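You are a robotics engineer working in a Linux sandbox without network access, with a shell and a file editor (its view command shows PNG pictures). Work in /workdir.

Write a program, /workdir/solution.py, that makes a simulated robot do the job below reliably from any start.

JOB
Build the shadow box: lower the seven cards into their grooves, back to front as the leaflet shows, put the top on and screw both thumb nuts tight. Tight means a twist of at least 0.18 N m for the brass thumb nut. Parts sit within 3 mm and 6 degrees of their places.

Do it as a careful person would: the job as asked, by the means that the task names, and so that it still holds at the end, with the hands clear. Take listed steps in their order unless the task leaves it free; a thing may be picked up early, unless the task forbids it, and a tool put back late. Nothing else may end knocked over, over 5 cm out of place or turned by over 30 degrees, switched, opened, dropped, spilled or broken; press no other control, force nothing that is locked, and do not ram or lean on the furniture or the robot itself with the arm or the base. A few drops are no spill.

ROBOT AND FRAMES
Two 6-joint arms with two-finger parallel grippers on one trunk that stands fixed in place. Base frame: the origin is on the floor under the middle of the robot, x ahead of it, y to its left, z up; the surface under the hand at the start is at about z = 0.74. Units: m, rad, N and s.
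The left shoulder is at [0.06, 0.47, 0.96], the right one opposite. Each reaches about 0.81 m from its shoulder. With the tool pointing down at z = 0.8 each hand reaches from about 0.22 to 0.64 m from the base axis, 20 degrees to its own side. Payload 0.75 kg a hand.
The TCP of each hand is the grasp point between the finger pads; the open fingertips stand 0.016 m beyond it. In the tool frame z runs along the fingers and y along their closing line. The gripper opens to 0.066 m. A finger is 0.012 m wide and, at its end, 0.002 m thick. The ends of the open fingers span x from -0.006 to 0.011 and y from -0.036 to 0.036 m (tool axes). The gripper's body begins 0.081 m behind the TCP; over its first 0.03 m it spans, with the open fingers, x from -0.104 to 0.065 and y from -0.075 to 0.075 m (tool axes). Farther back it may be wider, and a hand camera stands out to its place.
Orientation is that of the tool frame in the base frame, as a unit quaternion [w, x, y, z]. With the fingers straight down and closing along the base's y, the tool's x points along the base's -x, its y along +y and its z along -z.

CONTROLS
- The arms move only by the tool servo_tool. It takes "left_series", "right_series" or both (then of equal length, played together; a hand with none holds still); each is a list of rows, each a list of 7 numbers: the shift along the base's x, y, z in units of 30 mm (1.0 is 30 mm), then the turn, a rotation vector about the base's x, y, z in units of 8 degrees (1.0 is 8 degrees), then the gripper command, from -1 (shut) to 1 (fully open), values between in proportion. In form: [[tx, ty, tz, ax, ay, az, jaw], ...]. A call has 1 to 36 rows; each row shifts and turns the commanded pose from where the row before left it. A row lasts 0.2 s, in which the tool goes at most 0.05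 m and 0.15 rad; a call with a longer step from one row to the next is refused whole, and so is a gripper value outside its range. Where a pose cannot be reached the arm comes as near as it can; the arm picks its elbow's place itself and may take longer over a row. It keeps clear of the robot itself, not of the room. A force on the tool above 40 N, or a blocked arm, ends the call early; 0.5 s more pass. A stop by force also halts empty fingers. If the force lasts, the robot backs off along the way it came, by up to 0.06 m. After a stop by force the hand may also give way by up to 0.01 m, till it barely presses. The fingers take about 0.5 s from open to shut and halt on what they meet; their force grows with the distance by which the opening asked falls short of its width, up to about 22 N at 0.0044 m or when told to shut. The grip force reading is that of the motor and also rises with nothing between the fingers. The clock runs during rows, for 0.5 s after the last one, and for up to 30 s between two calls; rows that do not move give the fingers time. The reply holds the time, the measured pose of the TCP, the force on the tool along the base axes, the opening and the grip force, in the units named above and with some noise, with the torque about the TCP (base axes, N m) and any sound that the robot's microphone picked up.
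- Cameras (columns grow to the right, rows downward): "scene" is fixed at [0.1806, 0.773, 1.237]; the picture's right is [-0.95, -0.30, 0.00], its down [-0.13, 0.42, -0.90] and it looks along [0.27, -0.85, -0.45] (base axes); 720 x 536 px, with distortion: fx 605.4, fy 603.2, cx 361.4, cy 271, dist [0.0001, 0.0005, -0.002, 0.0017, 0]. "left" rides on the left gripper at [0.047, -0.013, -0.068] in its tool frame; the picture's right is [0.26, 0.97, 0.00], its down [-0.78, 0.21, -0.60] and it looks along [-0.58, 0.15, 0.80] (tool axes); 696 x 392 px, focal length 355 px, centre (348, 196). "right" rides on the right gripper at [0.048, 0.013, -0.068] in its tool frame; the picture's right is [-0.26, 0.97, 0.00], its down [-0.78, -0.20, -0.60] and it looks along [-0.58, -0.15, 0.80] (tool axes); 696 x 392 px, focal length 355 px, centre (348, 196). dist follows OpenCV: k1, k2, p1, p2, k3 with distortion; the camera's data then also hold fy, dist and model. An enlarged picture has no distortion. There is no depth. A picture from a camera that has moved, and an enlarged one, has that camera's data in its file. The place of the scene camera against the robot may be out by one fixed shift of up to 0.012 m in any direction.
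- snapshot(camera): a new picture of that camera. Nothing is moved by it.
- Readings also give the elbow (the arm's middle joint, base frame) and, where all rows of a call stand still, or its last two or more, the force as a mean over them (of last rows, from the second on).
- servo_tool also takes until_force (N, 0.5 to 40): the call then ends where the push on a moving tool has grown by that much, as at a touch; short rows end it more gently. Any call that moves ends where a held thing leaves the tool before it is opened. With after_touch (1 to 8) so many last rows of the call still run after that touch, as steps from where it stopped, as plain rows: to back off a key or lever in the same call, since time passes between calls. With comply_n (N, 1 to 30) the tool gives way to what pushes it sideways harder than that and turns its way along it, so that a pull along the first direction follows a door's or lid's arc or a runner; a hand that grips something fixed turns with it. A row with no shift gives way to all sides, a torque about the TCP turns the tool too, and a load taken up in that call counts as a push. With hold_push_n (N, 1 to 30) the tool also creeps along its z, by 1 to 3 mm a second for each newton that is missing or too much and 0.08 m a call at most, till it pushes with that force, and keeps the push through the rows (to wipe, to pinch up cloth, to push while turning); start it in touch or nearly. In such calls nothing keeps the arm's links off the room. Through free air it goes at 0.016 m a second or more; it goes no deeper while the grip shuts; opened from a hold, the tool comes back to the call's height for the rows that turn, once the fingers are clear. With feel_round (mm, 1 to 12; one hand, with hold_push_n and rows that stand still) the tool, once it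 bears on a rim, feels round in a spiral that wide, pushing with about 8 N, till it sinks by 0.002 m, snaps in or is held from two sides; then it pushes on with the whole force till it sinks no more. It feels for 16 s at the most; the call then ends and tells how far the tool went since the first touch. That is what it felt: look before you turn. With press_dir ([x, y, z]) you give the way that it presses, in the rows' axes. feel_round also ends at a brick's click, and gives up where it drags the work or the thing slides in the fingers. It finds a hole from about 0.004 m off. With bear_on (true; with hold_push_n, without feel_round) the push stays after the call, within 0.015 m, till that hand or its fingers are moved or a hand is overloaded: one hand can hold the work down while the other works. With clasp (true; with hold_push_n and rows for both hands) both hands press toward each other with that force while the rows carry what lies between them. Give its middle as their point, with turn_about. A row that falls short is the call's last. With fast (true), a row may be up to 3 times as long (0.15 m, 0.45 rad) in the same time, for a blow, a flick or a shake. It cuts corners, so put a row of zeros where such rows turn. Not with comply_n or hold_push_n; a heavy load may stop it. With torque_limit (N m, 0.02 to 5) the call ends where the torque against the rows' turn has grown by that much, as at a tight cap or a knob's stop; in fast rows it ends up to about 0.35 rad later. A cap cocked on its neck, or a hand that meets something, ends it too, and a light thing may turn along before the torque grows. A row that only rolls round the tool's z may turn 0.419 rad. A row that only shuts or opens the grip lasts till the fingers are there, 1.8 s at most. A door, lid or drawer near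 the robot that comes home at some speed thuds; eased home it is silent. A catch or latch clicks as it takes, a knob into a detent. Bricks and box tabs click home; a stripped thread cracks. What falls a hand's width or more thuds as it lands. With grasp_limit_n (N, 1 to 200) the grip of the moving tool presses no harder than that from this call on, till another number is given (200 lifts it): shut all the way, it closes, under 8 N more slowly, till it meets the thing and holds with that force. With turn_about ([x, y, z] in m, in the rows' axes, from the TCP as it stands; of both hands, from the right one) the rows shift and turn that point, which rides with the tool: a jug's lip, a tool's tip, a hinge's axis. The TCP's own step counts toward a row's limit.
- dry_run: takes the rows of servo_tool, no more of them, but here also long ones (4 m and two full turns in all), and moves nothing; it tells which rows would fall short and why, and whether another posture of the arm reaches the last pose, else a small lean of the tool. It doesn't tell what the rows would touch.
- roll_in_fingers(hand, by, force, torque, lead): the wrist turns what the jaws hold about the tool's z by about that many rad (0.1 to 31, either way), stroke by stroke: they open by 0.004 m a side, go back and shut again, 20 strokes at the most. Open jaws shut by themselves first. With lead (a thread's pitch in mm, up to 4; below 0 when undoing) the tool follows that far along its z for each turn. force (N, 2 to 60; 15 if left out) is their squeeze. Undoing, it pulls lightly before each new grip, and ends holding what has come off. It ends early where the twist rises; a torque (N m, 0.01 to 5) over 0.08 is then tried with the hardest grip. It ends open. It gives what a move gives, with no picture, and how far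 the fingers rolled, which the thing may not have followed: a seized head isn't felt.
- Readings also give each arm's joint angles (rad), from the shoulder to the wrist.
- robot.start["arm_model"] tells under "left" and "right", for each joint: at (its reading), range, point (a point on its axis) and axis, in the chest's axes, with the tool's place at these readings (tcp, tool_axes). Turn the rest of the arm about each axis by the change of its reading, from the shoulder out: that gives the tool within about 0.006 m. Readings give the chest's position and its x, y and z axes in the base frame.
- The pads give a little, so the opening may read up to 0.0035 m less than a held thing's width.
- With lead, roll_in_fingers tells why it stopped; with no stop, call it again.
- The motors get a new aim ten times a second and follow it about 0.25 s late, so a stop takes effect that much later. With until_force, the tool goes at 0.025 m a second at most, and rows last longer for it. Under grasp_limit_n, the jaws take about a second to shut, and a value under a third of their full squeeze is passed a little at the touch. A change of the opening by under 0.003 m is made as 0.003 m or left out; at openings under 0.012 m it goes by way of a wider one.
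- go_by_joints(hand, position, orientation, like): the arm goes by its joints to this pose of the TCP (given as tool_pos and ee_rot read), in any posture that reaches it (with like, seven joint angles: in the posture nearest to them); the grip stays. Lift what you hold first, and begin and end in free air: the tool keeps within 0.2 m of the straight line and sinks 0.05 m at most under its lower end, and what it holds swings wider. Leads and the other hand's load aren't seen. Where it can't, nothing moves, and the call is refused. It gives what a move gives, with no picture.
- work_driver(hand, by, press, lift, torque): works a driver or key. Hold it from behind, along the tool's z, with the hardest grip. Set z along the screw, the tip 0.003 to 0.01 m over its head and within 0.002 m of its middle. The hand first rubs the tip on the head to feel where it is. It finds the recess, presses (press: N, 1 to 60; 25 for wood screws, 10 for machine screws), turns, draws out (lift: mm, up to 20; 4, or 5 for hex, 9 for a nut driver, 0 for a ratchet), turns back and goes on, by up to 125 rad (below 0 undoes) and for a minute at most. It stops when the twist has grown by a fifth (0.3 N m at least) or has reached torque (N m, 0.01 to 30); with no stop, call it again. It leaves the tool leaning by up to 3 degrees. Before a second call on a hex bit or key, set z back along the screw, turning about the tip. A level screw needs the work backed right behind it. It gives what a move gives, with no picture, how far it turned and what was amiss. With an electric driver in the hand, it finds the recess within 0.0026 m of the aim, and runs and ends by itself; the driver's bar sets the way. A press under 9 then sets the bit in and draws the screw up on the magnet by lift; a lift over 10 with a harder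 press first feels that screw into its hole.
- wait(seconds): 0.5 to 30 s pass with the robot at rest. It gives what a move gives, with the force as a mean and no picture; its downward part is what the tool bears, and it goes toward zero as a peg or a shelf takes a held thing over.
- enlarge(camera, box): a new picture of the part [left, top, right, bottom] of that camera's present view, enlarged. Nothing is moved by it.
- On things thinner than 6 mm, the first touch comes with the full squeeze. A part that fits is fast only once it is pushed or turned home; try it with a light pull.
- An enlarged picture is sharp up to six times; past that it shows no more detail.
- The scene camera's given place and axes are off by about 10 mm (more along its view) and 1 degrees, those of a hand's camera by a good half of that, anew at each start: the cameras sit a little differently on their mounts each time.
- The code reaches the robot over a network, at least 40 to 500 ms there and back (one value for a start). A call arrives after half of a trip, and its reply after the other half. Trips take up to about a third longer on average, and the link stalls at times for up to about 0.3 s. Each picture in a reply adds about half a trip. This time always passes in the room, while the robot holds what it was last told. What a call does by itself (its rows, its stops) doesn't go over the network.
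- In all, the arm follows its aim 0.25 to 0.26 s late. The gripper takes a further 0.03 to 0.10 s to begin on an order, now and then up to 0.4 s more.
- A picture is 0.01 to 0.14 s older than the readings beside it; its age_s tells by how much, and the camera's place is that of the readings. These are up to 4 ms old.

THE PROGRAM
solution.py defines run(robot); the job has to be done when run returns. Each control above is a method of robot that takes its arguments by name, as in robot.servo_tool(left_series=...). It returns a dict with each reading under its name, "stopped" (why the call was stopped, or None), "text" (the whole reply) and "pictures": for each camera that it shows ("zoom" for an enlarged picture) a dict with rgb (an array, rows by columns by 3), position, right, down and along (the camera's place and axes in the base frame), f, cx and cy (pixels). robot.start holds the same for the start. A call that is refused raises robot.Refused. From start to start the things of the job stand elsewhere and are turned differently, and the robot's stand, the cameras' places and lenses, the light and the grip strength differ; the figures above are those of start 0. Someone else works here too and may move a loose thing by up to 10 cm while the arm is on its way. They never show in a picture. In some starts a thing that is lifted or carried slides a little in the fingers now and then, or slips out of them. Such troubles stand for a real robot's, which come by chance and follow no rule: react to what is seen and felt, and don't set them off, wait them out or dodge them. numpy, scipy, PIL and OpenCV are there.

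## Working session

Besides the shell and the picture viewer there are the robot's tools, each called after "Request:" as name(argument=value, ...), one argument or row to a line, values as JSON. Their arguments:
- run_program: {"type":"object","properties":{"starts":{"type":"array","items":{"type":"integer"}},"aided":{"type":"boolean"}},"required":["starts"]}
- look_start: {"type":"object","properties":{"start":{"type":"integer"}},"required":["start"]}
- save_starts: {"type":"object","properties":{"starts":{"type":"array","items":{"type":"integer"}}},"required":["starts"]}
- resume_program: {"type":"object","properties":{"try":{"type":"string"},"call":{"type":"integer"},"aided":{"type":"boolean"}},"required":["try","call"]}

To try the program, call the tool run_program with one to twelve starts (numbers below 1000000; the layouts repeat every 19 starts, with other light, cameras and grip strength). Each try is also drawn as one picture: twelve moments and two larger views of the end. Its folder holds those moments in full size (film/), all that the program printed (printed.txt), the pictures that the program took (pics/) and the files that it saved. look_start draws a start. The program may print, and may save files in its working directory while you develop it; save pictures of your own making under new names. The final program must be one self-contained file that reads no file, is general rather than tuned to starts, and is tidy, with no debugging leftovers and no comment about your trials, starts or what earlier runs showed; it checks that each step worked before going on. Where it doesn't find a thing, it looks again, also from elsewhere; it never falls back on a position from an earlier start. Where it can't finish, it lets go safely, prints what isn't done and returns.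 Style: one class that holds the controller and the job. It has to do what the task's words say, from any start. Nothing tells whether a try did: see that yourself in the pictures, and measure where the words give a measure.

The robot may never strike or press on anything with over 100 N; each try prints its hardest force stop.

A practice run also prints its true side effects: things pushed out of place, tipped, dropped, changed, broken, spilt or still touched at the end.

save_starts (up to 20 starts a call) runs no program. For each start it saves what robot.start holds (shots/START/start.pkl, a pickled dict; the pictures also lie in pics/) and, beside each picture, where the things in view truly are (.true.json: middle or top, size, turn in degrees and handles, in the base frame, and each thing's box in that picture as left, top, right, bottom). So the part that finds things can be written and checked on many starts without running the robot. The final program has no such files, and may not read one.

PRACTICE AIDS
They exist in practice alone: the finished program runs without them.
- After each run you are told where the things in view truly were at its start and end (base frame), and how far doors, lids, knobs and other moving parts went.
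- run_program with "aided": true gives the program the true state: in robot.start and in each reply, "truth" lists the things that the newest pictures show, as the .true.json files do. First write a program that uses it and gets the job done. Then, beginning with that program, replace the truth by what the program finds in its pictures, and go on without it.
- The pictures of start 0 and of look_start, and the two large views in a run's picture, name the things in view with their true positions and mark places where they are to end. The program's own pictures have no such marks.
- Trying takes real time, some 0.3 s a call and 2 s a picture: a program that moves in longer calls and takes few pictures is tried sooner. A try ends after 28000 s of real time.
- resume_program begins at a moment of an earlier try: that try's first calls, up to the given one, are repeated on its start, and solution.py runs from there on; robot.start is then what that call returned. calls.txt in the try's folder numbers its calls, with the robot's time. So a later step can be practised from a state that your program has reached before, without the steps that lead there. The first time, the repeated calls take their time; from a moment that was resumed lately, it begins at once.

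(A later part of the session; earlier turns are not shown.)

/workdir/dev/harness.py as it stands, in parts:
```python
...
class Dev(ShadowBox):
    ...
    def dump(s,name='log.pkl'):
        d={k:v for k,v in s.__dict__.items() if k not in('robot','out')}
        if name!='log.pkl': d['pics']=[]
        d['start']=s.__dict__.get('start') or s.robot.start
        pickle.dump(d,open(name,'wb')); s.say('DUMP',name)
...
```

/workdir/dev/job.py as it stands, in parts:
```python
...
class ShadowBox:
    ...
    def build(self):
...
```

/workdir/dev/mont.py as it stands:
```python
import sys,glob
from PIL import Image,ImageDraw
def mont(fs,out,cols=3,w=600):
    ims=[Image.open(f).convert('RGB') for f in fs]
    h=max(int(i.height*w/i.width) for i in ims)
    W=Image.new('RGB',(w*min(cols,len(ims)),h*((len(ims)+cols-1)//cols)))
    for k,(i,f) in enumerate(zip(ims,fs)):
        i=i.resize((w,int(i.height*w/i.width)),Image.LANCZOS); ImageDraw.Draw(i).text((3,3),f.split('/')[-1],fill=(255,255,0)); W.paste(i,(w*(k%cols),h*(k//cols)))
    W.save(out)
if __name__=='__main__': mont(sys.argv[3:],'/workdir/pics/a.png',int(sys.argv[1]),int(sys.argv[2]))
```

Request:
run_program(
  starts=[41,54],
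)

```text
start 41: the program ran to its end; ended at 807 s after 453 calls; force stops 0; side effects: none; picture: runs/034_start41/film.png
truly, at the start (base frame, m): black tree card middle [0.46, -0.18, 0.787], turned -90.0 degrees; green meadow card middle [0.455, 0.195, 0.787], turned -90.0 degrees; teal pine wood card middle [0.58, -0.18, 0.787], turned -90.0 degrees; blue hill card middle [0.515, 0.195, 0.787], turned -90.0 degrees; purple mountain card middle [0.52, -0.18, 0.787], turned -90.0 degrees; pink cloud card middle [0.395, 0.195, 0.787], turned -90.0 degrees; yellow sun card middle [0.575, 0.195, 0.787], turned -90.0 degrees; oak top with a knob middle [0.559, 0.397, 0.767], turned -112.0 degrees; brass thumb nut middle [0.537, -0.308, 0.751], turned 68.0 degrees; brass thumb nut middle [0.485, -0.3, 0.751], turned 90.0 degrees; grooved oak frame middle [0.499, 0.01, 0.802], turned -90.0 degrees; shadow box project tray middle [0.48, 0.01, 0.75], turned -90.0 degrees
truly, at the end (base frame, m): black tree card middle [0.473, 0.013, 0.797], turned -89.0 degrees; green meadow card middle [0.481, 0.013, 0.797], turned -90.0 degrees; teal pine wood card middle [0.49, 0.012, 0.797], turned -90.0 degrees; oak top with a knob middle [0.499, 0.013, 0.851], turned -89.0 degrees; brass thumb nut middle [0.5, -0.055, 0.852], turned 14.0 degrees; brass thumb nut middle [0.499, 0.079, 0.852], turned 117.0 degrees; grooved oak frame middle [0.499, 0.012, 0.802], turned -90.0 degrees; shadow box project tray middle [0.48, 0.01, 0.75], turned -90.0 degrees
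The right nut is down and bore 0.26 N m.
The left nut is down and bore 0.35 N m.
The shadow box is built.

start 54: the program ran to its end; ended at 1103 s after 586 calls; force stops 0; side effects: none; picture: runs/034_start54/film.png
truly, at the start (base frame, m): black tree card middle [0.51, -0.18, 0.787], turned -90.0 degrees; green meadow card middle [0.505, 0.195, 0.787], turned -90.0 degrees; teal pine wood card middle [0.63, -0.18, 0.787], turned -90.0 degrees; blue hill card middle [0.565, 0.195, 0.787], turned -90.0 degrees; purple mountain card middle [0.57, -0.18, 0.787], turned -90.0 degrees; pink cloud card middle [0.445, 0.195, 0.787], turned -90.0 degrees; yellow sun card middle [0.625, 0.195, 0.787], turned -90.0 degrees; oak top with a knob middle [0.513, 0.4, 0.767], turned -153.0 degrees; brass thumb nut middle [0.613, -0.295, 0.751], turned 72.0 degrees; brass thumb nut middle [0.535, -0.3, 0.751], turned 90.0 degrees; grooved oak frame middle [0.55, 0.01, 0.802], turned -90.0 degrees; shadow box project tray middle [0.53, 0.01, 0.75], turned -90.0 degrees
truly, at the end (base frame, m): black tree card middle [0.522, 0.009, 0.797], turned -90.0 degrees; green meadow card middle [0.532, 0.01, 0.797], turned -90.0 degrees; teal pine wood card middle [0.541, 0.01, 0.797], turned -90.0 degrees; blue hill card middle [0.55, 0.01, 0.797], turned -90.0 degrees; oak top with a knob middle [0.55, 0.01, 0.851], turned 90.0 degrees; brass thumb nut middle [0.55, -0.058, 0.852], turned 41.0 degrees; brass thumb nut middle [0.55, 0.076, 0.852], turned 112.0 degrees; grooved oak frame middle [0.549, 0.009, 0.802], turned -90.0 degrees; shadow box project tray middle [0.531, 0.01, 0.75], turned -90.0 degrees
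Trouble with putting the left nut on: the nut is not at the fingers.
The right nut is down and bore 0.32 N m.
The left nut is down and bore 0.33 N m.
The shadow box is built.
```

```bash
cd /workdir && cat > solution.py <<'EOF'
import sys; sys.path.insert(0,'/workdir/dev')
from harness import *
def run(robot):
    s=Dev(robot)
    s.tighten=lambda hand:None
    s.put_box_back=lambda:None
    try:
        s.build()
    finally: s.dump()
EOF
```

```text
(no output)
```

Request:
run_program(
  starts=[100,101,102,103,104,105,106,107,108,109,110,111],
  aided=true,
)

```text
start 100: the program crashed; ended at 440 s after 279 calls; force stops 0; side effects: none; picture: runs/035_start100/film.png
truly, at the start (base frame, m): black tree card middle [0.46, -0.18, 0.787], turned -90.0 degrees; green meadow card middle [0.455, 0.195, 0.787], turned -90.0 degrees; teal pine wood card middle [0.58, -0.18, 0.787], turned -90.0 degrees; blue hill card middle [0.515, 0.195, 0.787], turned -90.0 degrees; purple mountain card middle [0.52, -0.18, 0.787], turned -90.0 degrees; pink cloud card middle [0.395, 0.195, 0.787], turned -90.0 degrees; yellow sun card middle [0.575, 0.195, 0.787], turned -90.0 degrees; oak top with a knob middle [0.552, 0.403, 0.767], turned -144.0 degrees; brass thumb nut middle [0.555, -0.3, 0.751], turned 90.0 degrees; brass thumb nut middle [0.485, -0.3, 0.751], turned 90.0 degrees; grooved oak frame middle [0.5, 0.01, 0.802], turned -90.0 degrees; shadow box project tray middle [0.48, 0.01, 0.75], turned -90.0 degrees
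truly, at the end (base frame, m): black tree card middle [0.401, 0.0, 0.797], turned -90.0 degrees; green meadow card middle [0.411, 0.001, 0.797], turned -91.0 degrees; teal pine wood card middle [0.42, 0.0, 0.797], turned -91.0 degrees; oak top with a knob middle [0.427, 0.001, 0.851], turned 90.0 degrees; brass thumb nut middle [0.429, 0.067, 0.857], turned 141.0 degrees; brass thumb nut middle [0.428, -0.067, 0.857], turned 67.0 degrees; grooved oak frame middle [0.428, 0.0, 0.802], turned -91.0 degrees; shadow box project tray middle [0.48, 0.01, 0.75], turned -90.0 degrees
The shadow box is built.
Traceback (most recent call last):
  File "solution.py", line 9, in run
    finally: s.dump()
             ~~~~~~^^
  File "/workdir/dev/harness.py", line 32, in dump
    pickle.dump(d,open(name,'wb')); s.say('DUMP',name)
    ~~~~~~~~~~~^^^^^^^^^^^^^^^^^^^
AttributeError: Can't get local object 'run.<locals>.<lambda>'

start 101: the program crashed; ended at 401 s after 241 calls; force stops 0; side effects: none; picture: runs/035_start101/film.png
truly, at the start (base frame, m): black tree card middle [0.36, -0.18, 0.787], turned -90.0 degrees; green meadow card middle [0.355, 0.195, 0.787], turned -90.0 degrees; teal pine wood card middle [0.48, -0.18, 0.787], turned -90.0 degrees; blue hill card middle [0.415, 0.195, 0.787], turned -90.0 degrees; purple mountain card middle [0.42, -0.18, 0.787], turned -90.0 degrees; pink cloud card middle [0.295, 0.195, 0.787], turned -90.0 degrees; yellow sun card middle [0.475, 0.195, 0.787], turned -90.0 degrees; oak top with a knob middle [0.431, 0.401, 0.767], turned 107.0 degrees; brass thumb nut middle [0.455, -0.3, 0.751], turned 90.0 degrees; brass thumb nut middle [0.385, -0.3, 0.751], turned 90.0 degrees; grooved oak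 frame middle [0.399, 0.01, 0.802], turned -90.0 degrees; shadow box project tray middle [0.38, 0.01, 0.75], turned -90.0 degrees
truly, at the end (base frame, m): black tree card middle [0.363, 0.009, 0.797], turned -92.0 degrees; green meadow card middle [0.372, 0.009, 0.797], turned -92.0 degrees; teal pine wood card middle [0.381, 0.008, 0.797], turned -92.0 degrees; oak top with a knob middle [0.39, 0.008, 0.851], turned 88.0 degrees; brass thumb nut middle [0.393, 0.075, 0.857], turned 140.0 degrees; brass thumb nut middle [0.388, -0.059, 0.857], turned 92.0 degrees; grooved oak frame middle [0.39, 0.008, 0.802], turned -92.0 degrees; shadow box project tray middle [0.38, 0.01, 0.75], turned -90.0 degrees
The shadow box is built.
Traceback (most recent call last):
  File "solution.py", line 9, in run
    finally: s.dump()
             ~~~~~~^^
  File "/workdir/dev/harness.py", line 32, in dump
    pickle.dump(d,open(name,'wb')); s.say('DUMP',name)
    ~~~~~~~~~~~^^^^^^^^^^^^^^^^^^^
AttributeError: Can't get local object 'run.<locals>.<lambda>'

start 102: the program crashed; ended at 425 s after 276 calls; force stops 0; side effects: none; picture: runs/035_start102/film.png
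truly, at the start (base frame, m): black tree card middle [0.41, -0.18, 0.787], turned -90.0 degrees; green meadow card middle [0.405, 0.195, 0.787], turned -90.0 degrees; teal pine wood card middle [0.53, -0.18, 0.787], turned -90.0 degrees; blue hill card middle [0.465, 0.195, 0.787], turned -90.0 degrees; purple mountain card middle [0.47, -0.18, 0.787], turned -90.0 degrees; pink cloud card middle [0.345, 0.195, 0.787], turned -90.0 degrees; yellow sun card middle [0.525, 0.195, 0.787], turned -90.0 degrees; oak top with a knob middle [0.379, 0.382, 0.765], turned 44.0 degrees; brass thumb nut middle [0.505, -0.3, 0.751], turned 90.0 degrees; brass thumb nut middle [0.435, -0.3, 0.751], turned 90.0 degrees; grooved oak frame middle [0.45, 0.01, 0.802], turned -90.0 degrees; shadow box project tray middle [0.43, 0.01, 0.75], turned -90.0 degrees; shadow box leaflet middle [0.736, -0.07, 0.873], turned -100.0 degrees
truly, at the end (base frame, m): black tree card middle [0.39, 0.006, 0.797], turned -94.0 degrees; green meadow card middle [0.398, 0.007, 0.797], turned -94.0 degrees; teal pine wood card middle [0.407, 0.005, 0.797], turned -94.0 degrees; blue hill card middle [0.416, 0.005, 0.797], turned -94.0 degrees; purple mountain card middle [0.425, 0.004, 0.797], turned -94.0 degrees; oak top with a knob middle [0.415, 0.005, 0.851], turned 86.0 degrees; brass thumb nut middle [0.411, -0.062, 0.857], turned 93.0 degrees; brass thumb nut middle [0.421, 0.072, 0.857], turned 139.0 degrees; grooved oak frame middle [0.416, 0.005, 0.802], turned -94.0 degrees; shadow box project tray middle [0.43, 0.01, 0.75], turned -90.0 degrees
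The shadow box is built.
Traceback (most recent call last):
  File "solution.py", line 9, in run
    finally: s.dump()
             ~~~~~~^^
  File "/workdir/dev/harness.py", line 32, in dump
    pickle.dump(d,open(name,'wb')); s.say('DUMP',name)
    ~~~~~~~~~~~^^^^^^^^^^^^^^^^^^^
AttributeError: Can't get local object 'run.<locals>.<lambda>'

start 103: the program crashed; ended at 503 s after 260 calls; force stops 0; side effects: none; picture: runs/035_start103/film.png
truly, at the start (base frame, m): black tree card middle [0.46, -0.18, 0.787], turned -90.0 degrees; green meadow card middle [0.455, 0.195, 0.787], turned -90.0 degrees; teal pine wood card middle [0.58, -0.18, 0.787], turned -90.0 degrees; blue hill card middle [0.515, 0.195, 0.787], turned -90.0 degrees; purple mountain card middle [0.52, -0.18, 0.787], turned -90.0 degrees; pink cloud card middle [0.395, 0.195, 0.787], turned -90.0 degrees; yellow sun card middle [0.575, 0.195, 0.787], turned -90.0 degrees; oak top with a knob middle [0.588, 0.368, 0.767], turned 174.0 degrees; brass thumb nut middle [0.571, -0.312, 0.751], turned -27.0 degrees; brass thumb nut middle [0.485, -0.3, 0.751], turned 90.0 degrees; grooved oak frame middle [0.499, 0.01, 0.802], turned -90.0 degrees; shadow box project tray middle [0.48, 0.01, 0.75], turned -90.0 degrees
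truly, at the end (base frame, m): black tree card middle [0.398, 0.011, 0.797], turned -90.0 degrees; green meadow card middle [0.406, 0.011, 0.797], turned -90.0 degrees; teal pine wood card middle [0.415, 0.011, 0.797], turned -90.0 degrees; oak top with a knob middle [0.424, 0.012, 0.851], turned 90.0 degrees; brass thumb nut middle [0.425, -0.056, 0.857], turned -54.0 degrees; brass thumb nut middle [0.424, 0.078, 0.857], turned 143.0 degrees; grooved oak frame middle [0.424, 0.011, 0.802], turned -90.0 degrees; shadow box project tray middle [0.48, 0.01, 0.75], turned -90.0 degrees
The shadow box is built.
Traceback (most recent call last):
  File "solution.py", line 9, in run
    finally: s.dump()
             ~~~~~~^^
  File "/workdir/dev/harness.py", line 32, in dump
    pickle.dump(d,open(name,'wb')); s.say('DUMP',name)
    ~~~~~~~~~~~^^^^^^^^^^^^^^^^^^^
AttributeError: Can't get local object 'run.<locals>.<lambda>'

start 104: the program crashed; ended at 472 s after 271 calls; force stops 0; side effects: none; picture: runs/035_start104/film.png
truly, at the start (base frame, m): black tree card middle [0.46, -0.18, 0.787], turned -90.0 degrees; green meadow card middle [0.455, 0.195, 0.787], turned -90.0 degrees; teal pine wood card middle [0.58, -0.18, 0.787], turned -90.0 degrees; blue hill card middle [0.515, 0.195, 0.787], turned -90.0 degrees; purple mountain card middle [0.52, -0.18, 0.787], turned -90.0 degrees; pink cloud card middle [0.395, 0.195, 0.787], turned -90.0 degrees; yellow sun card middle [0.575, 0.195, 0.787], turned -90.0 degrees; oak top with a knob middle [0.406, 0.357, 0.764], turned -112.0 degrees; brass thumb nut middle [0.555, -0.3, 0.751], turned 90.0 degrees; brass thumb nut middle [0.473, -0.295, 0.751], turned -165.0 degrees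; grooved oak frame middle [0.499, 0.01, 0.802], turned -90.0 degrees; shadow box project tray middle [0.48, 0.01, 0.75], turned -90.0 degrees
truly, at the end (base frame, m): black tree card middle [0.393, 0.002, 0.797], turned -90.0 degrees; green meadow card middle [0.401, 0.002, 0.797], turned -90.0 degrees; teal pine wood card middle [0.411, 0.002, 0.797], turned -90.0 degrees; oak top with a knob middle [0.42, 0.002, 0.851], turned -90.0 degrees; brass thumb nut middle [0.419, -0.066, 0.857], turned 68.0 degrees; brass thumb nut middle [0.42, 0.068, 0.857], turned -126.0 degrees; grooved oak frame middle [0.419, 0.001, 0.802], turned -90.0 degrees; shadow box project tray middle [0.48, 0.01, 0.75], turned -90.0 degrees
The shadow box is built.
Traceback (most recent call last):
  File "solution.py", line 9, in run
    finally: s.dump()
             ~~~~~~^^
  File "/workdir/dev/harness.py", line 32, in dump
    pickle.dump(d,open(name,'wb')); s.say('DUMP',name)
    ~~~~~~~~~~~^^^^^^^^^^^^^^^^^^^
AttributeError: Can't get local object 'run.<locals>.<lambda>'

start 105: the program crashed; ended at 502 s after 315 calls; force stops 0; side effects: none; picture: runs/035_start105/film.png
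truly, at the start (base frame, m): black tree card middle [0.51, -0.18, 0.787], turned -90.0 degrees; green meadow card middle [0.505, 0.195, 0.787], turned -90.0 degrees; teal pine wood card middle [0.63, -0.18, 0.787], turned -90.0 degrees; blue hill card middle [0.565, 0.195, 0.787], turned -90.0 degrees; purple mountain card middle [0.57, -0.18, 0.787], turned -90.0 degrees; pink cloud card middle [0.445, 0.195, 0.787], turned -90.0 degrees; yellow sun card middle [0.625, 0.195, 0.787], turned -90.0 degrees; oak top with a knob middle [0.477, 0.325, 0.763], turned 2.0 degrees; brass thumb nut middle [0.588, -0.32, 0.751], turned 67.0 degrees; brass thumb nut middle [0.535, -0.3, 0.751], turned 90.0 degrees; grooved oak frame middle [0.55, 0.01, 0.802], turned -90.0 degrees; shadow box project tray middle [0.53, 0.01, 0.75], turned -90.0 degrees
truly, at the end (base frame, m): black tree card middle [0.412, -0.01, 0.797], turned -91.0 degrees; green meadow card middle [0.421, -0.01, 0.797], turned -91.0 degrees; teal pine wood card middle [0.429, -0.01, 0.797], turned -91.0 degrees; oak top with a knob middle [0.438, -0.011, 0.851], turned -91.0 degrees; brass thumb nut middle [0.438, -0.078, 0.857], turned 38.0 degrees; brass thumb nut middle [0.44, 0.056, 0.857], turned 143.0 degrees; grooved oak frame middle [0.438, -0.011, 0.802], turned -91.0 degrees; shadow box project tray middle [0.53, 0.01, 0.75], turned -90.0 degrees
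Trouble with putting the right nut on: the nut is not at the fingers.
The shadow box is built.
Traceback (most recent call last):
  File "solution.py", line 9, in run
    finally: s.dump()
             ~~~~~~^^
  File "/workdir/dev/harness.py", line 32, in dump
    pickle.dump(d,open(name,'wb')); s.say('DUMP',name)
    ~~~~~~~~~~~^^^^^^^^^^^^^^^^^^^
AttributeError: Can't get local object 'run.<locals>.<lambda>'

start 106: the program crashed; ended at 310 s after 228 calls; force stops 0; side effects: none; picture: runs/035_start106/film.png
truly, at the start (base frame, m): black tree card middle [0.41, -0.28, 0.787], turned -90.0 degrees; green meadow card middle [0.405, 0.095, 0.787], turned -90.0 degrees; teal pine wood card middle [0.53, -0.28, 0.787], turned -90.0 degrees; blue hill card middle [0.465, 0.095, 0.787], turned -90.0 degrees; purple mountain card middle [0.47, -0.28, 0.787], turned -90.0 degrees; pink cloud card middle [0.345, 0.095, 0.787], turned -90.0 degrees; yellow sun card middle [0.525, 0.095, 0.787], turned -90.0 degrees; oak top with a knob middle [0.413, 0.274, 0.766], turned 100.0 degrees; brass thumb nut middle [0.505, -0.4, 0.751], turned 90.0 degrees; brass thumb nut middle [0.435, -0.4, 0.751], turned 90.0 degrees; grooved oak frame middle [0.45, -0.09, 0.802], turned -90.0 degrees; shadow box project tray middle [0.43, -0.09, 0.75], turned -90.0 degrees
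truly, at the end (base frame, m): black tree card middle [0.41, -0.28, 0.787], turned -90.0 degrees; green meadow card middle [0.405, 0.095, 0.787], turned -90.0 degrees; teal pine wood card middle [0.53, -0.28, 0.787], turned -90.0 degrees; blue hill card middle [0.465, 0.095, 0.787], turned -90.0 degrees; purple mountain card middle [0.47, -0.28, 0.787], turned -90.0 degrees; pink cloud card middle [0.359, -0.068, 0.849], turned -83.0 degrees; yellow sun card middle [0.392, -0.058, 0.797], turned -83.0 degrees; oak top with a knob middle [0.413, 0.274, 0.766], turned 100.0 degrees; brass thumb nut middle [0.505, -0.4, 0.751], turned 90.0 degrees; brass thumb nut middle [0.435, -0.4, 0.751], turned 90.0 degrees; grooved oak frame middle [0.365, -0.061, 0.802], turned -83.0 degrees; shadow box project tray middle [0.43, -0.09, 0.75], turned -90.0 degrees
Trouble with putting the pink card in: it has not gone down its groove.
Trouble with putting the pink card in: it is nowhere to be seen.
Trouble with putting the pink card in: it is nowhere to be seen.
Trouble with putting the pink card in: it is nowhere to be seen.
Not done: putting the pink card in; putting the purple card in; putting the blue card in; putting the teal card in; putting the green card in; putting the black card in; putting the top on; putting the left nut on; putting the right nut on; tightening the right nut; tightening the left nut; putting the box back.
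Traceback (most recent call last):
  File "solution.py", line 9, in run
    finally: s.dump()
             ~~~~~~^^
  File "/workdir/dev/harness.py", line 32, in dump
    pickle.dump(d,open(name,'wb')); s.say('DUMP',name)
    ~~~~~~~~~~~^^^^^^^^^^^^^^^^^^^
AttributeError: Can't get local object 'run.<locals>.<lambda>'

start 107: the program crashed; ended at 471 s after 288 calls; force stops 0; side effects: none; picture: runs/035_start107/film.png
truly, at the start (base frame, m): black tree card middle [0.46, -0.18, 0.787], turned -90.0 degrees; green meadow card middle [0.455, 0.195, 0.787], turned -90.0 degrees; teal pine wood card middle [0.58, -0.18, 0.787], turned -90.0 degrees; blue hill card middle [0.515, 0.195, 0.787], turned -90.0 degrees; purple mountain card middle [0.52, -0.18, 0.787], turned -90.0 degrees; pink cloud card middle [0.395, 0.195, 0.787], turned -90.0 degrees; yellow sun card middle [0.575, 0.195, 0.787], turned -90.0 degrees; oak top with a knob middle [0.406, 0.353, 0.766], turned -6.0 degrees; brass thumb nut middle [0.555, -0.3, 0.751], turned 90.0 degrees; brass thumb nut middle [0.485, -0.3, 0.751], turned 90.0 degrees; grooved oak frame middle [0.5, 0.01, 0.802], turned -90.0 degrees; shadow box project tray middle [0.48, 0.01, 0.75], turned -90.0 degrees
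truly, at the end (base frame, m): black tree card middle [0.396, 0.009, 0.797], turned -91.0 degrees; green meadow card middle [0.405, 0.009, 0.797], turned -91.0 degrees; teal pine wood card middle [0.414, 0.009, 0.797], turned -91.0 degrees; blue hill card middle [0.423, 0.009, 0.797], turned -91.0 degrees; oak top with a knob middle [0.422, 0.01, 0.851], turned -91.0 degrees; brass thumb nut middle [0.423, 0.076, 0.857], turned 159.0 degrees; brass thumb nut middle [0.422, -0.058, 0.857], turned 66.0 degrees; grooved oak frame middle [0.422, 0.009, 0.802], turned -91.0 degrees; shadow box project tray middle [0.48, 0.01, 0.75], turned -90.0 degrees
Trouble with putting the right nut on: the nut is not at the fingers.
The shadow box is built.
Traceback (most recent call last):
  File "solution.py", line 9, in run
    finally: s.dump()
             ~~~~~~^^
  File "/workdir/dev/harness.py", line 32, in dump
    pickle.dump(d,open(name,'wb')); s.say('DUMP',name)
    ~~~~~~~~~~~^^^^^^^^^^^^^^^^^^^
AttributeError: Can't get local object 'run.<locals>.<lambda>'

start 108: the program crashed; ended at 465 s after 306 calls; force stops 0; side effects: none; picture: runs/035_start108/film.png
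truly, at the start (base frame, m): black tree card middle [0.41, -0.18, 0.787], turned -90.0 degrees; green meadow card middle [0.405, 0.195, 0.787], turned -90.0 degrees; teal pine wood card middle [0.53, -0.18, 0.787], turned -90.0 degrees; blue hill card middle [0.465, 0.195, 0.787], turned -90.0 degrees; purple mountain card middle [0.47, -0.18, 0.787], turned -90.0 degrees; pink cloud card middle [0.345, 0.195, 0.787], turned -90.0 degrees; yellow sun card middle [0.525, 0.195, 0.787], turned -90.0 degrees; oak top with a knob middle [0.465, 0.363, 0.766], turned -63.0 degrees; brass thumb nut middle [0.498, -0.28, 0.751], turned 155.0 degrees; brass thumb nut middle [0.439, -0.284, 0.751], turned -98.0 degrees; grooved oak frame middle [0.449, 0.01, 0.802], turned -90.0 degrees; shadow box project tray middle [0.43, 0.01, 0.75], turned -90.0 degrees
truly, at the end (base frame, m): black tree card middle [0.398, 0.009, 0.797], turned -92.0 degrees; green meadow card middle [0.407, 0.009, 0.797], turned -92.0 degrees; teal pine wood card middle [0.416, 0.009, 0.797], turned -92.0 degrees; blue hill card middle [0.425, 0.009, 0.797], turned -92.0 degrees; oak top with a knob middle [0.424, 0.009, 0.851], turned -92.0 degrees; brass thumb nut middle [0.427, 0.075, 0.857], turned -158.0 degrees; brass thumb nut middle [0.423, -0.059, 0.857], turned -100.0 degrees; grooved oak frame middle [0.424, 0.008, 0.802], turned -92.0 degrees; shadow box project tray middle [0.43, 0.01, 0.75], turned -90.0 degrees
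Trouble with putting the left nut on: the nut is not at the fingers.
The shadow box is built.
Traceback (most recent call last):
  File "solution.py", line 9, in run
    finally: s.dump()
             ~~~~~~^^
  File "/workdir/dev/harness.py", line 32, in dump
    pickle.dump(d,open(name,'wb')); s.say('DUMP',name)
    ~~~~~~~~~~~^^^^^^^^^^^^^^^^^^^
AttributeError: Can't get local object 'run.<locals>.<lambda>'

start 109: the program crashed; ended at 450 s after 287 calls; force stops 0; side effects: none; picture: runs/035_start109/film.png
truly, at the start (base frame, m): black tree card middle [0.51, -0.23, 0.787], turned -90.0 degrees; green meadow card middle [0.505, 0.145, 0.787], turned -90.0 degrees; teal pine wood card middle [0.63, -0.23, 0.787], turned -90.0 degrees; blue hill card middle [0.565, 0.145, 0.787], turned -90.0 degrees; purple mountain card middle [0.57, -0.23, 0.787], turned -90.0 degrees; pink cloud card middle [0.445, 0.145, 0.787], turned -90.0 degrees; yellow sun card middle [0.625, 0.145, 0.787], turned -90.0 degrees; oak top with a knob middle [0.432, 0.289, 0.766], turned -12.0 degrees; brass thumb nut middle [0.585, -0.356, 0.751], turned 146.0 degrees; brass thumb nut middle [0.535, -0.35, 0.751], turned 90.0 degrees; grooved oak frame middle [0.55, -0.04, 0.802], turned -90.0 degrees; shadow box project tray middle [0.53, -0.04, 0.75], turned -90.0 degrees
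truly, at the end (base frame, m): black tree card middle [0.409, -0.009, 0.797], turned -93.0 degrees; green meadow card middle [0.418, -0.009, 0.797], turned -93.0 degrees; teal pine wood card middle [0.427, -0.01, 0.797], turned -93.0 degrees; oak top with a knob middle [0.435, -0.009, 0.851], turned -93.0 degrees; brass thumb nut middle [0.432, -0.077, 0.857], turned 140.0 degrees; brass thumb nut middle [0.44, 0.057, 0.857], turned 139.0 degrees; grooved oak frame middle [0.435, -0.01, 0.802], turned -93.0 degrees; shadow box project tray middle [0.53, -0.04, 0.75], turned -90.0 degrees
The shadow box is built.
Traceback (most recent call last):
  File "solution.py", line 9, in run
    finally: s.dump()
             ~~~~~~^^
  File "/workdir/dev/harness.py", line 32, in dump
    pickle.dump(d,open(name,'wb')); s.say('DUMP',name)
    ~~~~~~~~~~~^^^^^^^^^^^^^^^^^^^
AttributeError: Can't get local object 'run.<locals>.<lambda>'

start 110: the program crashed; ended at 467 s after 267 calls; force stops 0; side effects: none; picture: runs/035_start110/film.png
truly, at the start (base frame, m): black tree card middle [0.51, -0.23, 0.787], turned -90.0 degrees; green meadow card middle [0.505, 0.145, 0.787], turned -90.0 degrees; teal pine wood card middle [0.63, -0.23, 0.787], turned -90.0 degrees; blue hill card middle [0.565, 0.145, 0.787], turned -90.0 degrees; purple mountain card middle [0.57, -0.23, 0.787], turned -90.0 degrees; pink cloud card middle [0.445, 0.145, 0.787], turned -90.0 degrees; yellow sun card middle [0.625, 0.145, 0.787], turned -90.0 degrees; oak top with a knob middle [0.494, 0.358, 0.767], turned 73.0 degrees; brass thumb nut middle [0.605, -0.35, 0.751], turned 90.0 degrees; brass thumb nut middle [0.535, -0.35, 0.751], turned 90.0 degrees
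truly, at the end (base frame, m): black tree card middle [0.409, -0.013, 0.797], turned -92.0 degrees; green meadow card middle [0.418, -0.012, 0.797], turned -92.0 degrees; teal pine wood card middle [0.428, -0.013, 0.797], turned -92.0 degrees; oak top with a knob middle [0.436, -0.013, 0.851], turned 88.0 degrees; brass thumb nut middle [0.438, 0.054, 0.857], turned 139.0 degrees; brass thumb nut middle [0.435, -0.08, 0.857], turned 98.0 degrees; grooved oak frame middle [0.436, -0.013, 0.802], turned -92.0 degrees; shadow box project tray middle [0.53, -0.04, 0.75], turned -90.0 degrees
The shadow box is built.
Traceback (most recent call last):
  File "solution.py", line 9, in run
    finally: s.dump()
             ~~~~~~^^
  File "/workdir/dev/harness.py", line 32, in dump
    pickle.dump(d,open(name,'wb')); s.say('DUMP',name)
    ~~~~~~~~~~~^^^^^^^^^^^^^^^^^^^
AttributeError: Can't get local object 'run.<locals>.<lambda>'

start 111: the program crashed; ended at 500 s after 261 calls; force stops 0; side effects: none; picture: runs/035_start111/film.png
truly, at the start (base frame, m): black tree card middle [0.51, -0.18, 0.787], turned -90.0 degrees; green meadow card middle [0.505, 0.195, 0.787], turned -90.0 degrees; teal pine wood card middle [0.63, -0.18, 0.787], turned -90.0 degrees; blue hill card middle [0.565, 0.195, 0.787], turned -90.0 degrees; purple mountain card middle [0.57, -0.18, 0.787], turned -90.0 degrees; pink cloud card middle [0.445, 0.195, 0.787], turned -90.0 degrees; yellow sun card middle [0.625, 0.195, 0.787], turned -90.0 degrees; oak top with a knob middle [0.513, 0.4, 0.767], turned -153.0 degrees; brass thumb nut middle [0.613, -0.295, 0.751], turned 72.0 degrees; brass thumb nut middle [0.535, -0.3, 0.751], turned 90.0 degrees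; grooved oak frame middle [0.55, 0.01, 0.802], turned -90.0 degrees; shadow box project tray middle [0.53, 0.01, 0.75], turned -90.0 degrees
truly, at the end (base frame, m): black tree card middle [0.407, -0.001, 0.797], turned -90.0 degrees; green meadow card middle [0.416, 0.0, 0.797], turned -90.0 degrees; teal pine wood card middle [0.426, -0.001, 0.797], turned -90.0 degrees; oak top with a knob middle [0.434, 0.0, 0.851], turned 90.0 degrees; brass thumb nut middle [0.435, 0.067, 0.857], turned 117.0 degrees; brass thumb nut middle [0.434, -0.067, 0.857], turned 81.0 degrees; grooved oak frame middle [0.434, 0.0, 0.802], turned -90.0 degrees; shadow box project tray middle [0.53, 0.01, 0.75], turned -90.0 degrees
The shadow box is built.
Traceback (most recent call last):
  File "solution.py", line 9, in run
    finally: s.dump()
             ~~~~~~^^
  File "/workdir/dev/harness.py", line 32, in dump
    pickle.dump(d,open(name,'wb')); s.say('DUMP',name)
    ~~~~~~~~~~~^^^^^^^^^^^^^^^^^^^
AttributeError: Can't get local object 'run.<locals>.<lambda>'
```

```bash
cd /workdir; sed -n '/STEP putting the pink/,/TROUBLE/p' runs/035_start106/log.txt | head -60 | cut -c1-180
```

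```text
 87 129.6 STEP putting the pink card in
 88 132.4   mv left [352. 108. 905.] [ 89. -24.   0.] err [-0.4 -0.   9.6] 1.0deg st 0.426 F [-0.7, 0.6, 0.2] op 0.0659
 89 133.7   mv left [352. 108. 885.] [ 89. -24.   0.] err [ 0.7  1.  -2.1] 0.5deg st 0.420 F [2.8, -1.9, -0.7] op 0.0659
 90 133.7 pink 0.623 (array([ 0.75, -1.26, -0.05]), array([ 0.57, -0.64, -1.16]))
 91 135.1   mv left [356. 108. 857.] [ 89. -24.   0.] err [-1.8 -0.5  0.4] 0.2deg st 0.417 F [-0.9, -0.2, -2.0] op 0.0241
 92 136.5   mv left [356. 108. 837.] [ 89. -24.   0.] err [-0.3  0.7 -0.7] 0.2deg st 0.414 F [2.7, -2.1, -0.2] op 0.0241
 93 137.7 grip 0.002 24.8
 94 139.3   mv left [355. 108. 861.] [ 89. -24.   1.] err [ 1.5 -1.  -0.2] 0.3deg st 0.417 F [3.8, -3.2, -0.1] op 0.0013
 95 141.1   mv left [357. 107. 966.] [ 89. -24.   1.] err [ 1.6  0.3 -0.3] 0.4deg st 0.452 F [-0.4, -1.4, -0.6] op 0.0013
 96 143.3   mv left [385. -46. 966.] [ 96. -24.  -2.] err [-0.8 -1.4 -4.4] 0.4deg st 0.571 F [-8.2, 11.6, -4.2] op 0.0013
 97 143.3 frame 0.826 [ 0.    0.   -0.09 -0.    0.    0.  ]
 97 143.3 pink 0.929 [ -7.66  -7.64 124.52  -0.1    1.37  -0.96] moved [-6.99 -6.93 -2.04 -0.46  1.57 -0.83]
 98 144.8   mv left [387. -42. 962.] [ 97. -23.  -4.] err [ 1.4 -0.1 -4.1] 0.6deg st 0.566 F [3.9, -6.0, 0.9] op 0.0013
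 99 146.0   mv left [387. -42. 962.] [ 97. -23.  -4.] err [-0.8 -0.4  1.5] 0.6deg st 0.566 F [-1.8, 1.5, -1.2] op 0.0013
100 147.5   mv left [387. -42. 938.] [ 97. -23.  -4.] err [-0.2  2.  -1.5] 0.3deg st 0.558 F [0.0, -0.3, -0.5] op 0.0013
101 148.7   mv left [387. -42. 938.] [ 97. -23.  -4.] err [-0.8  0.7  0.3] 0.2deg st 0.558 F [-6.3, 8.6, -4.6] op 0.0013
102 150.3   mv left [387. -42. 917.] [ 97. -23.  -4.] err [2.2 0.7 0. ] 0.1deg st 0.553 F [4.0, -3.2, 0.7] op 0.0013
103 150.3 frame 0.826 [-0.44 -2.57  0.01  0.    0.01  0.21]
103 150.3 pink 0.969 [ 1.9   2.77 78.53  0.21 -0.49  0.01] moved [-0.97 -0.19 -0.49  0.2  -0.4   0.15]
104 152.2   mv left [389. -41. 952.] [ 97. -23.  -4.] err [ 0.4 -1.2  1. ] 0.3deg st 0.563 F [-0.8, 1.6, -1.4] op 0.0013
105 152.2 frame 0.835 [-0.11  0.02  0.03  0.   -0.    0.08]
105 152.2 pink 0.954 [  1.86  -0.27 115.45  -0.26  -0.14  -0.29] moved [-2.11 -3.81  2.03 -0.31  0.38  0.03]
106 153.7   mv left [386. -45. 963.] [ 97. -23.  -4.] err [ 0.7  0.6 -0.4] 0.2deg st 0.568 F [1.4, -1.2, 0.1] op 0.0013
107 155.0   mv left [386. -45. 939.] [ 97. -23.  -4.] err [-0.5  0.8 -2.1] 0.2deg st 0.561 F [-4.0, 6.0, -4.0] op 0.0013
108 156.6   mv left [386. -45. 918.] [ 97. -23.  -4.] err [ 1.7 -0.9  9.3] 1.1deg st 0.555 F [5.7, -6.9, 5.8] op 0.0013
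109 156.6 frame 0.817 [ 0.05 -0.12 -0.13  0.02  0.   -0.03]
109 156.6 pink 0.912 [-1.15 -9.69 90.48 -3.58 -0.47  0.17] moved [-3.45 -7.22  1.73 -2.55  0.03  0.22]
110 158.5   mv left [388. -46. 962.] [ 97. -24.  -5.] err [ 0.5 -2.   2.4] 0.4deg st 0.566 F [5.0, -6.0, 2.0] op 0.0013
111 158.5 frame 0.834 [ 0.    0.    0.02 -0.03  0.01 -0.01]
111 158.5 pink 0.953 [ -0.1  -11.86 128.    -4.66  -0.59  -0.68] moved [-1.96 -2.84  1.29 -0.79  0.09 -0.62]
112 160.3   mv left [387. -46. 962.] [ 97. -20.  -4.] err [-0.2  0.1 -1. ] 0.1deg st 0.579 F [-6.1, 8.4, -4.4] op 0.0013
113 161.6   mv left [387. -46. 938.] [ 97. -20.  -4.] err [-0.6  0.   0.6] 0.4deg st 0.572 F [-3.2, 5.5, -2.8] op 0.0013
114 162.8   mv left [387. -46. 938.] [ 97. -20.  -4.] err [ 1.   0.7 -0.3] 0.3deg st 0.572 F [2.1, -3.5, 0.1] op 0.0013
115 164.0   mv left [387. -46. 938.] [ 97. -20.  -4.] err [-1.  -0.3 -0.1] 0.3deg st 0.572 F [3.7, -5.7, 1.0] op 0.0013
116 165.2   mv left [387. -46. 938.] [ 97. -20.  -4.] err [1.  0.5 0.7] 0.3deg st 0.572 F [-7.8, 12.0, -4.5] op 0.0013
117 166.4   mv left [387. -46. 938.] [ 97. -20.  -4.] err [-0.8  0.2  1. ] 0.3deg st 0.572 F [-3.1, 5.4, -1.4] op 0.0013
118 167.6   mv left [387. -46. 938.] [ 97. -20.  -4.] err [ 0.4 -1.2 -0. ] 0.4deg st 0.572 F [-4.4, 6.6, -2.9] op 0.0013
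119 169.2   mv left [387. -46. 917.] [ 97. -20.  -4.] err [1.3 0.6 9. ] 0.9deg st 0.566 F [2.4, -3.1, 4.5] op 0.0013
120 169.2 frame 0.821 [ 0.13 -0.4   0.05  0.02 -0.02 -0.19]
120 169.2 pink 0.954 [-0.02 -0.46 88.    0.19 -0.13  1.02] moved [-1.68 -0.07 -0.16  1.05  0.06  0.52]
121 171.6    servo_tool STOP stopped in row 7 (left hand): the held thing left the tool; the commanded pose is now the measured one ['stopped in row 7 (left hand): the held thing l
121 171.6   mv left [387. -46. 861.] [ 97. -21.  -4.] err [ 3.9 -1.6 26.3] 2.8deg st 0.552 F [-2.1, 4.9, 2.5] op 0.0
121 171.6 down [ 4.91 -5.92 46.38  6.46 -5.8  51.54]
123 174.2   mv left [391. -48. 938.] [ 97. -23.  -6.] err [-0.6 -0.5 -5. ] 0.6deg st 0.563 F [-5.7, 8.2, -3.9] op 0.0141
124 174.2 frame 0.765 [ 0.54 -0.37  0.04  0.01  0.   -0.38]
124 174.2 seat pink [0.   0.   0.28 0.61]
124 174.2 TROUBLE putting the pink card in it has not gone down its groove
130 181.0 STEP putting the pink card in
131 185.6   mv left [243.  99. 973.] [-5. -7.  6.] err [-0.3  0.4  7.2] 2.1deg st 0.453 F [0.0, -0.8, -0.3] op 0.0659
132 185.6 find pink 0 None
133 187.9   mv left [341. 229. 972.] [-5. -7.  6.] err [-0.6 -0.7  1.5] 0.5deg st 0.426 F [-0.4, 1.2, -1.4] op 0.0659
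134 187.9 find pink 0 None
135 191.6   mv right [ 337. -412.  978.] [5. 7. 6.] err [ 0.1  1.7 -2. ] 0.8deg st 0.369 F [1.8, 0.1, -2.0] op 0.0659
136 191.6 find pink 0 None
137 193.9   mv left [341.  69. 972.] [-5. -7.  6.] err [ 1.   1.4 -6.3] 1.2deg st 0.526 F [-5.8, 8.6, -4.4] op 0.0659
138 193.9 find pink 0 None
139 196.2   mv right [ 337. -252.  978.] [5. 7. 6.] err [-0.4 -1.4 -2.4] 0.8deg st 0.415 F [-3.3, -1.5, -2.6] op 0.0659
140 196.2 find pink 0 None
141 198.7   mv left [191. 209. 972.] [-5. -7.  6.] err [ 0.2 -1.2  7.5] 0.8deg st 0.350 F [2.9, -4.1, 2.4] op 0.0659
142 198.7 find pink 0 None
```

View /workdir/runs/035_start106/film.png

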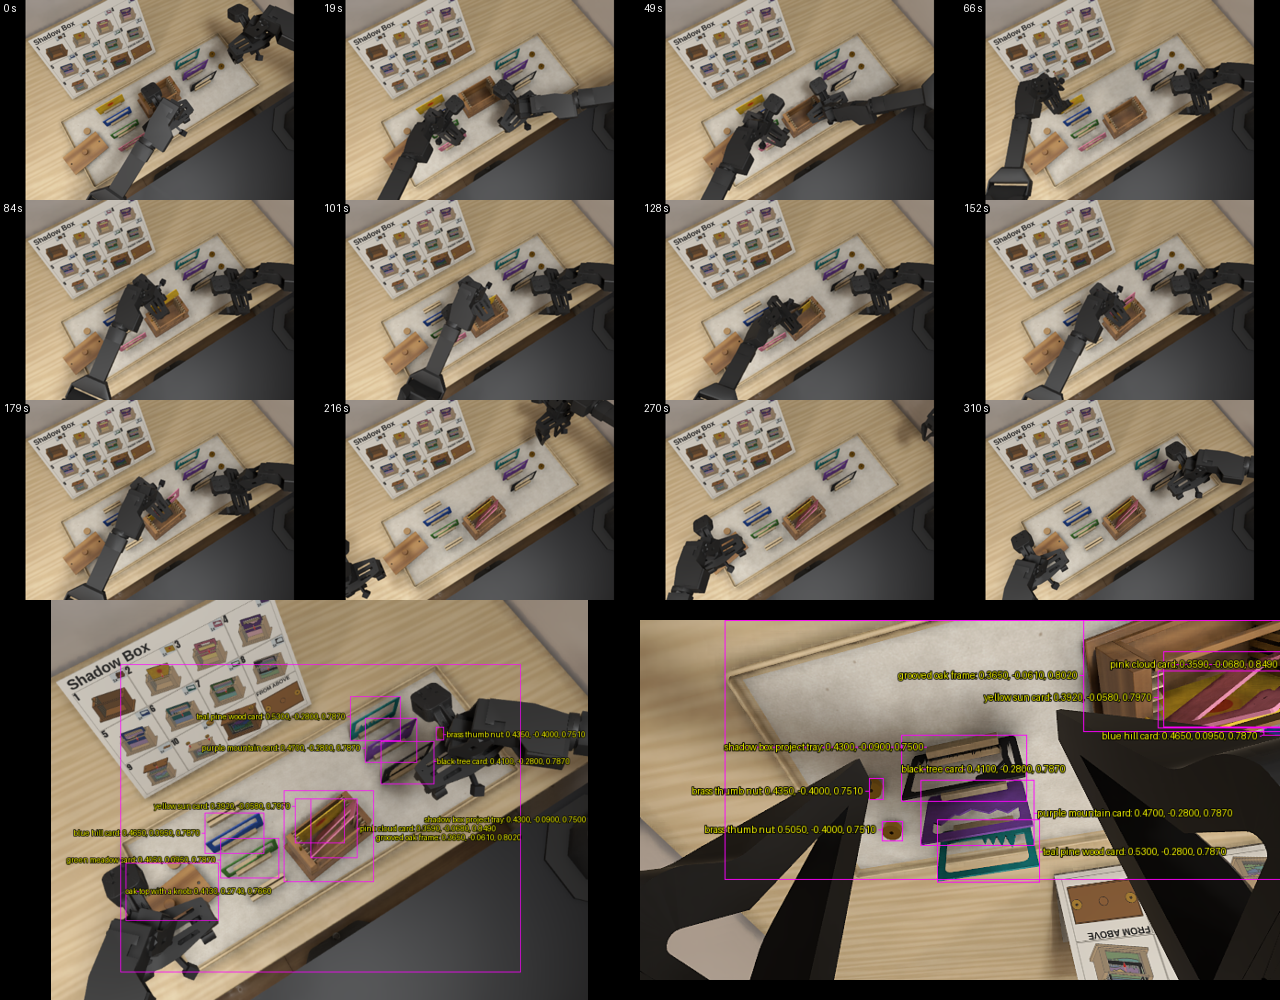

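```bash
cd /workdir && sed -n '1,/STEP putting the pink/p' runs/035_start106/log.txt | grep -v " mv " | cut -c1-180; sed -n '/STEP drawing/,/STEP putting the yellow/p' runs/035_start106/log.txt | cut -c1-150; python3 dev/mont.py 3 520 $(ls runs/035_start106/pics/*zoom.png | sed -n '7,24p' | awk 'NR==1||NR==2||NR==4||NR>=10' | head -12)
```

```text
  0   0.0 STEP finding the parts
  2   3.0 eye left 0.973
  4   5.2 eye right 0.968
  8   9.9 frame [np.float64(0.8), np.float64(0.81)]
 10  13.1 frame 0.795
 12  16.7 frame 0.766
 14  19.1 frame 0.733
 16  22.7 frame 0.778
 16  22.7 calibrated [0.88 0.45 1.2  0.84 0.39 0.49] [454.   -91.64 746.63] -1.29
 20  30.6 yellow 0.594 [532.19  94.55 746.49] [-0.32 -0.14 -1.38]
 20  30.6 pink 0.691 [355.19  97.67 747.57] [ 0.05 -1.96 -0.74]
 20  30.6 purple 0.722 [ 473.68 -282.52  746.64] [-0.01 -0.14 -1.  ]
 20  30.6 blue 0.691 [472.68  95.51 747.68] [ 0.02  0.32 -1.09]
 20  30.6 teal 0.587 [ 533.54 -283.38  746.18] [ 0.32 -0.22 -0.79]
 20  30.6 green 0.741 [412.18  96.3  748.08] [ 0.02 -0.03 -0.77]
 20  30.6 black 0.748 [ 413.87 -281.38  745.96] [-0.03 -0.35 -1.09]
 20  30.6 top 0.654 [421.92 275.79 758.58] [ 2.04 -0.14  9.  ]
 20  30.6 nut 0.776 [ 506.   -403.92  746.55] [-0.  0. -0.]
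 20  30.6 STEP drawing the frame near
 23  38.9 frame 0.787 [ 0.4   1.84  0.97  0.19 -0.08 -0.03]
 28  45.4 grip 0.019 25.1
 36  55.6 frame 0.773 [ 1.51 -1.7   0.07 -0.05 -0.01 -0.15]
 36  55.6 STEP putting the yellow card in
 40  67.3 yellow 0.73 (array([0.42, 8.62, 0.42]), array([-0.48, -0.07, -0.86]))
 44  72.3 grip 0.001 24.9
 48  78.2 frame 0.825 [-0.84  1.84 -1.13 -0.02  0.22  0.15]
 48  78.2 yellow 0.948 [ -1.63   0.48 123.17   0.71  -0.02   0.1 ] moved [-3.61 -0.95 -2.03 -0.37  0.29  0.3 ]
 51  81.4 frame 0.789 [ 0.77 -9.04  0.75  0.48 -0.03  0.16]
 51  81.4 yellow 0.948 [ -3.62  -8.65  84.27 -12.51   1.48  -0.9 ] moved [ -5.56 -19.46  -1.21 -11.58   1.56  -0.74]
 53  83.5 frame 0.829 [ 0.34 -0.46 -0.74 -0.48  0.03 -0.22]
 53  83.5 yellow 0.915 [ -2.15 -10.69 123.74 -12.62   0.3   -0.45] moved [-0.22 -4.31  1.3  -0.39 -1.05  0.16]
 65 102.7 frame 0.818 [ 2.48 14.07  0.18 -0.01 -0.01  5.03]
 65 102.7 yellow 0.925 [-12.82  30.12  84.9   25.02  -1.82  -5.17] moved [-0.93 30.05 13.74 24.9  -0.79 -0.58]
 67 105.2 frame 0.82 [-0.75  1.85  0.08  0.01 -0.02  1.02]
 67 105.2 yellow 0.93 [-22.66  51.57 107.31  27.23  -1.57  -5.6 ] moved [-2.14 -0.27  3.28  1.35  0.05  0.53]
 72 112.3 frame 0.822 [-0.15  0.16 -0.14 -0.    0.05 -0.08]
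 72 112.3 yellow 0.873 [-1.08  6.38 89.32  4.24  0.06  1.35] moved [-1.58 12.4  -2.03  5.92  0.44  1.01]
 74 114.2 frame 0.827 [-0.06  0.01  0.06  0.03  0.   -0.01]
 74 114.2 yellow 0.951 [ -0.99   2.08 125.67   4.18   0.03   1.42] moved [-2.45 -3.75  1.92  0.4   0.15  0.11]
 83 124.8 frame 0.821 [-0.51  0.25 -0.02  0.   -0.02 -0.07]
 83 124.8 yellow 0.989 [ 1.99  3.57 79.39 -0.13 -0.75 -0.18] moved [ 1.08  3.54 -1.77  0.05 -0.5  -0.24]
 84 127.1 down [ 0.15  3.26 22.13  0.59  3.26 22.02]
 87 129.6 frame 0.837 [-2.52  0.54  0.02 -0.02 -0.01  0.43]
 87 129.6 seat yellow [1.   1.   0.01 0.  ]
 87 129.6 STEP putting the pink card in
 20  30.6 STEP drawing the frame near
 21  35.9   mv left [363.  55. 957.] [-65. -26.  -7.] err [-0.4  0.4 -6.2] 1.8deg st 0.464 F [0.4, -0.5, -1.4] op 0.0659
 22  38.9   mv right [ 448. -156.  907.] [ -1.  -1. -28.] err [ -2.8  -2.2 -10.7] 1.3deg st 0.449 F [-3.8, -4.3, -2.4] op 0.0659
 23  38.9 frame 0.787 [ 0.4   1.84  0.97  0.19 -0.08 -0.03]
 24  40.5   mv right [ 449. -154.  862.] [ -1.  -0. -28.] err [ 1.6 -0.   3.3] 0.4deg st 0.440 F [0.3, 1.0, -0.5] op 0.0401
 25  41.8   mv right [ 449. -154.  862.] [ -1.  -0. -28.] err [-1.4 -0.1 -1.4] 0.3deg st 0.440 F [-1.7, 0.2, -0.8] op 0.0401
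 26  43.2   mv right [ 449. -154.  842.] [ -1.  -0. -28.] err [ 1.8 -0.6  1.2] 0.4deg st 0.437 F [-0.9, -1.2, -1.3] op 0.0401
 27  44.4   mv right [ 449. -154.  842.] [ -1.  -0. -28.] err [-0.6 -0.2 -0.6] 0.2deg st 0.437 F [1.1, 0.2, 0.0] op 0.0401
 28  45.4 grip 0.019 25.1
 29  46.7   mv right [ 448. -155.  851.] [ -1.  -1. -28.] err [-2.  -1.5 -5.4] 0.7deg st 0.438 F [-1.0, -1.1, -4.5] op 0.0192
 30  48.9   mv right [ 364. -130.  852.] [  0.   0. -28.] err [2.9 2.1 3.8] 0.6deg st 0.406 F [4.1, 7.8, -3.7] op 0.0192
 31  50.1   mv right [ 364. -130.  848.] [  0.   0. -28.] err [-0.6 -0.8  1.6] 0.3deg st 0.405 F [1.2, 2.1, -3.2] op 0.0192
 32  51.5   mv right [ 364. -130.  840.] [  0.   0. -28.] err [0.4 0.6 2.3] 0.4deg st 0.404 F [-2.1, -4.3, -2.0] op 0.0192
 34  54.0   mv right [ 364. -129.  892.] [ -0.   0. -28.] err [0.5 0.5 1.7] 0.6deg st 0.414 F [-2.5, -4.7, -1.8] op 0.0403
 35  55.6   mv left [278.  82. 957.] [-65. -26.  -7.] err [ 1.3 -0.6  4.4] 0.3deg st 0.398 F [2.7, -3.8, 0.0] op 0.0659
 36  55.6 frame 0.773 [ 1.51 -1.7   0.07 -0.05 -0.01 -0.15]
 36  55.6 STEP putting the yellow card in
```

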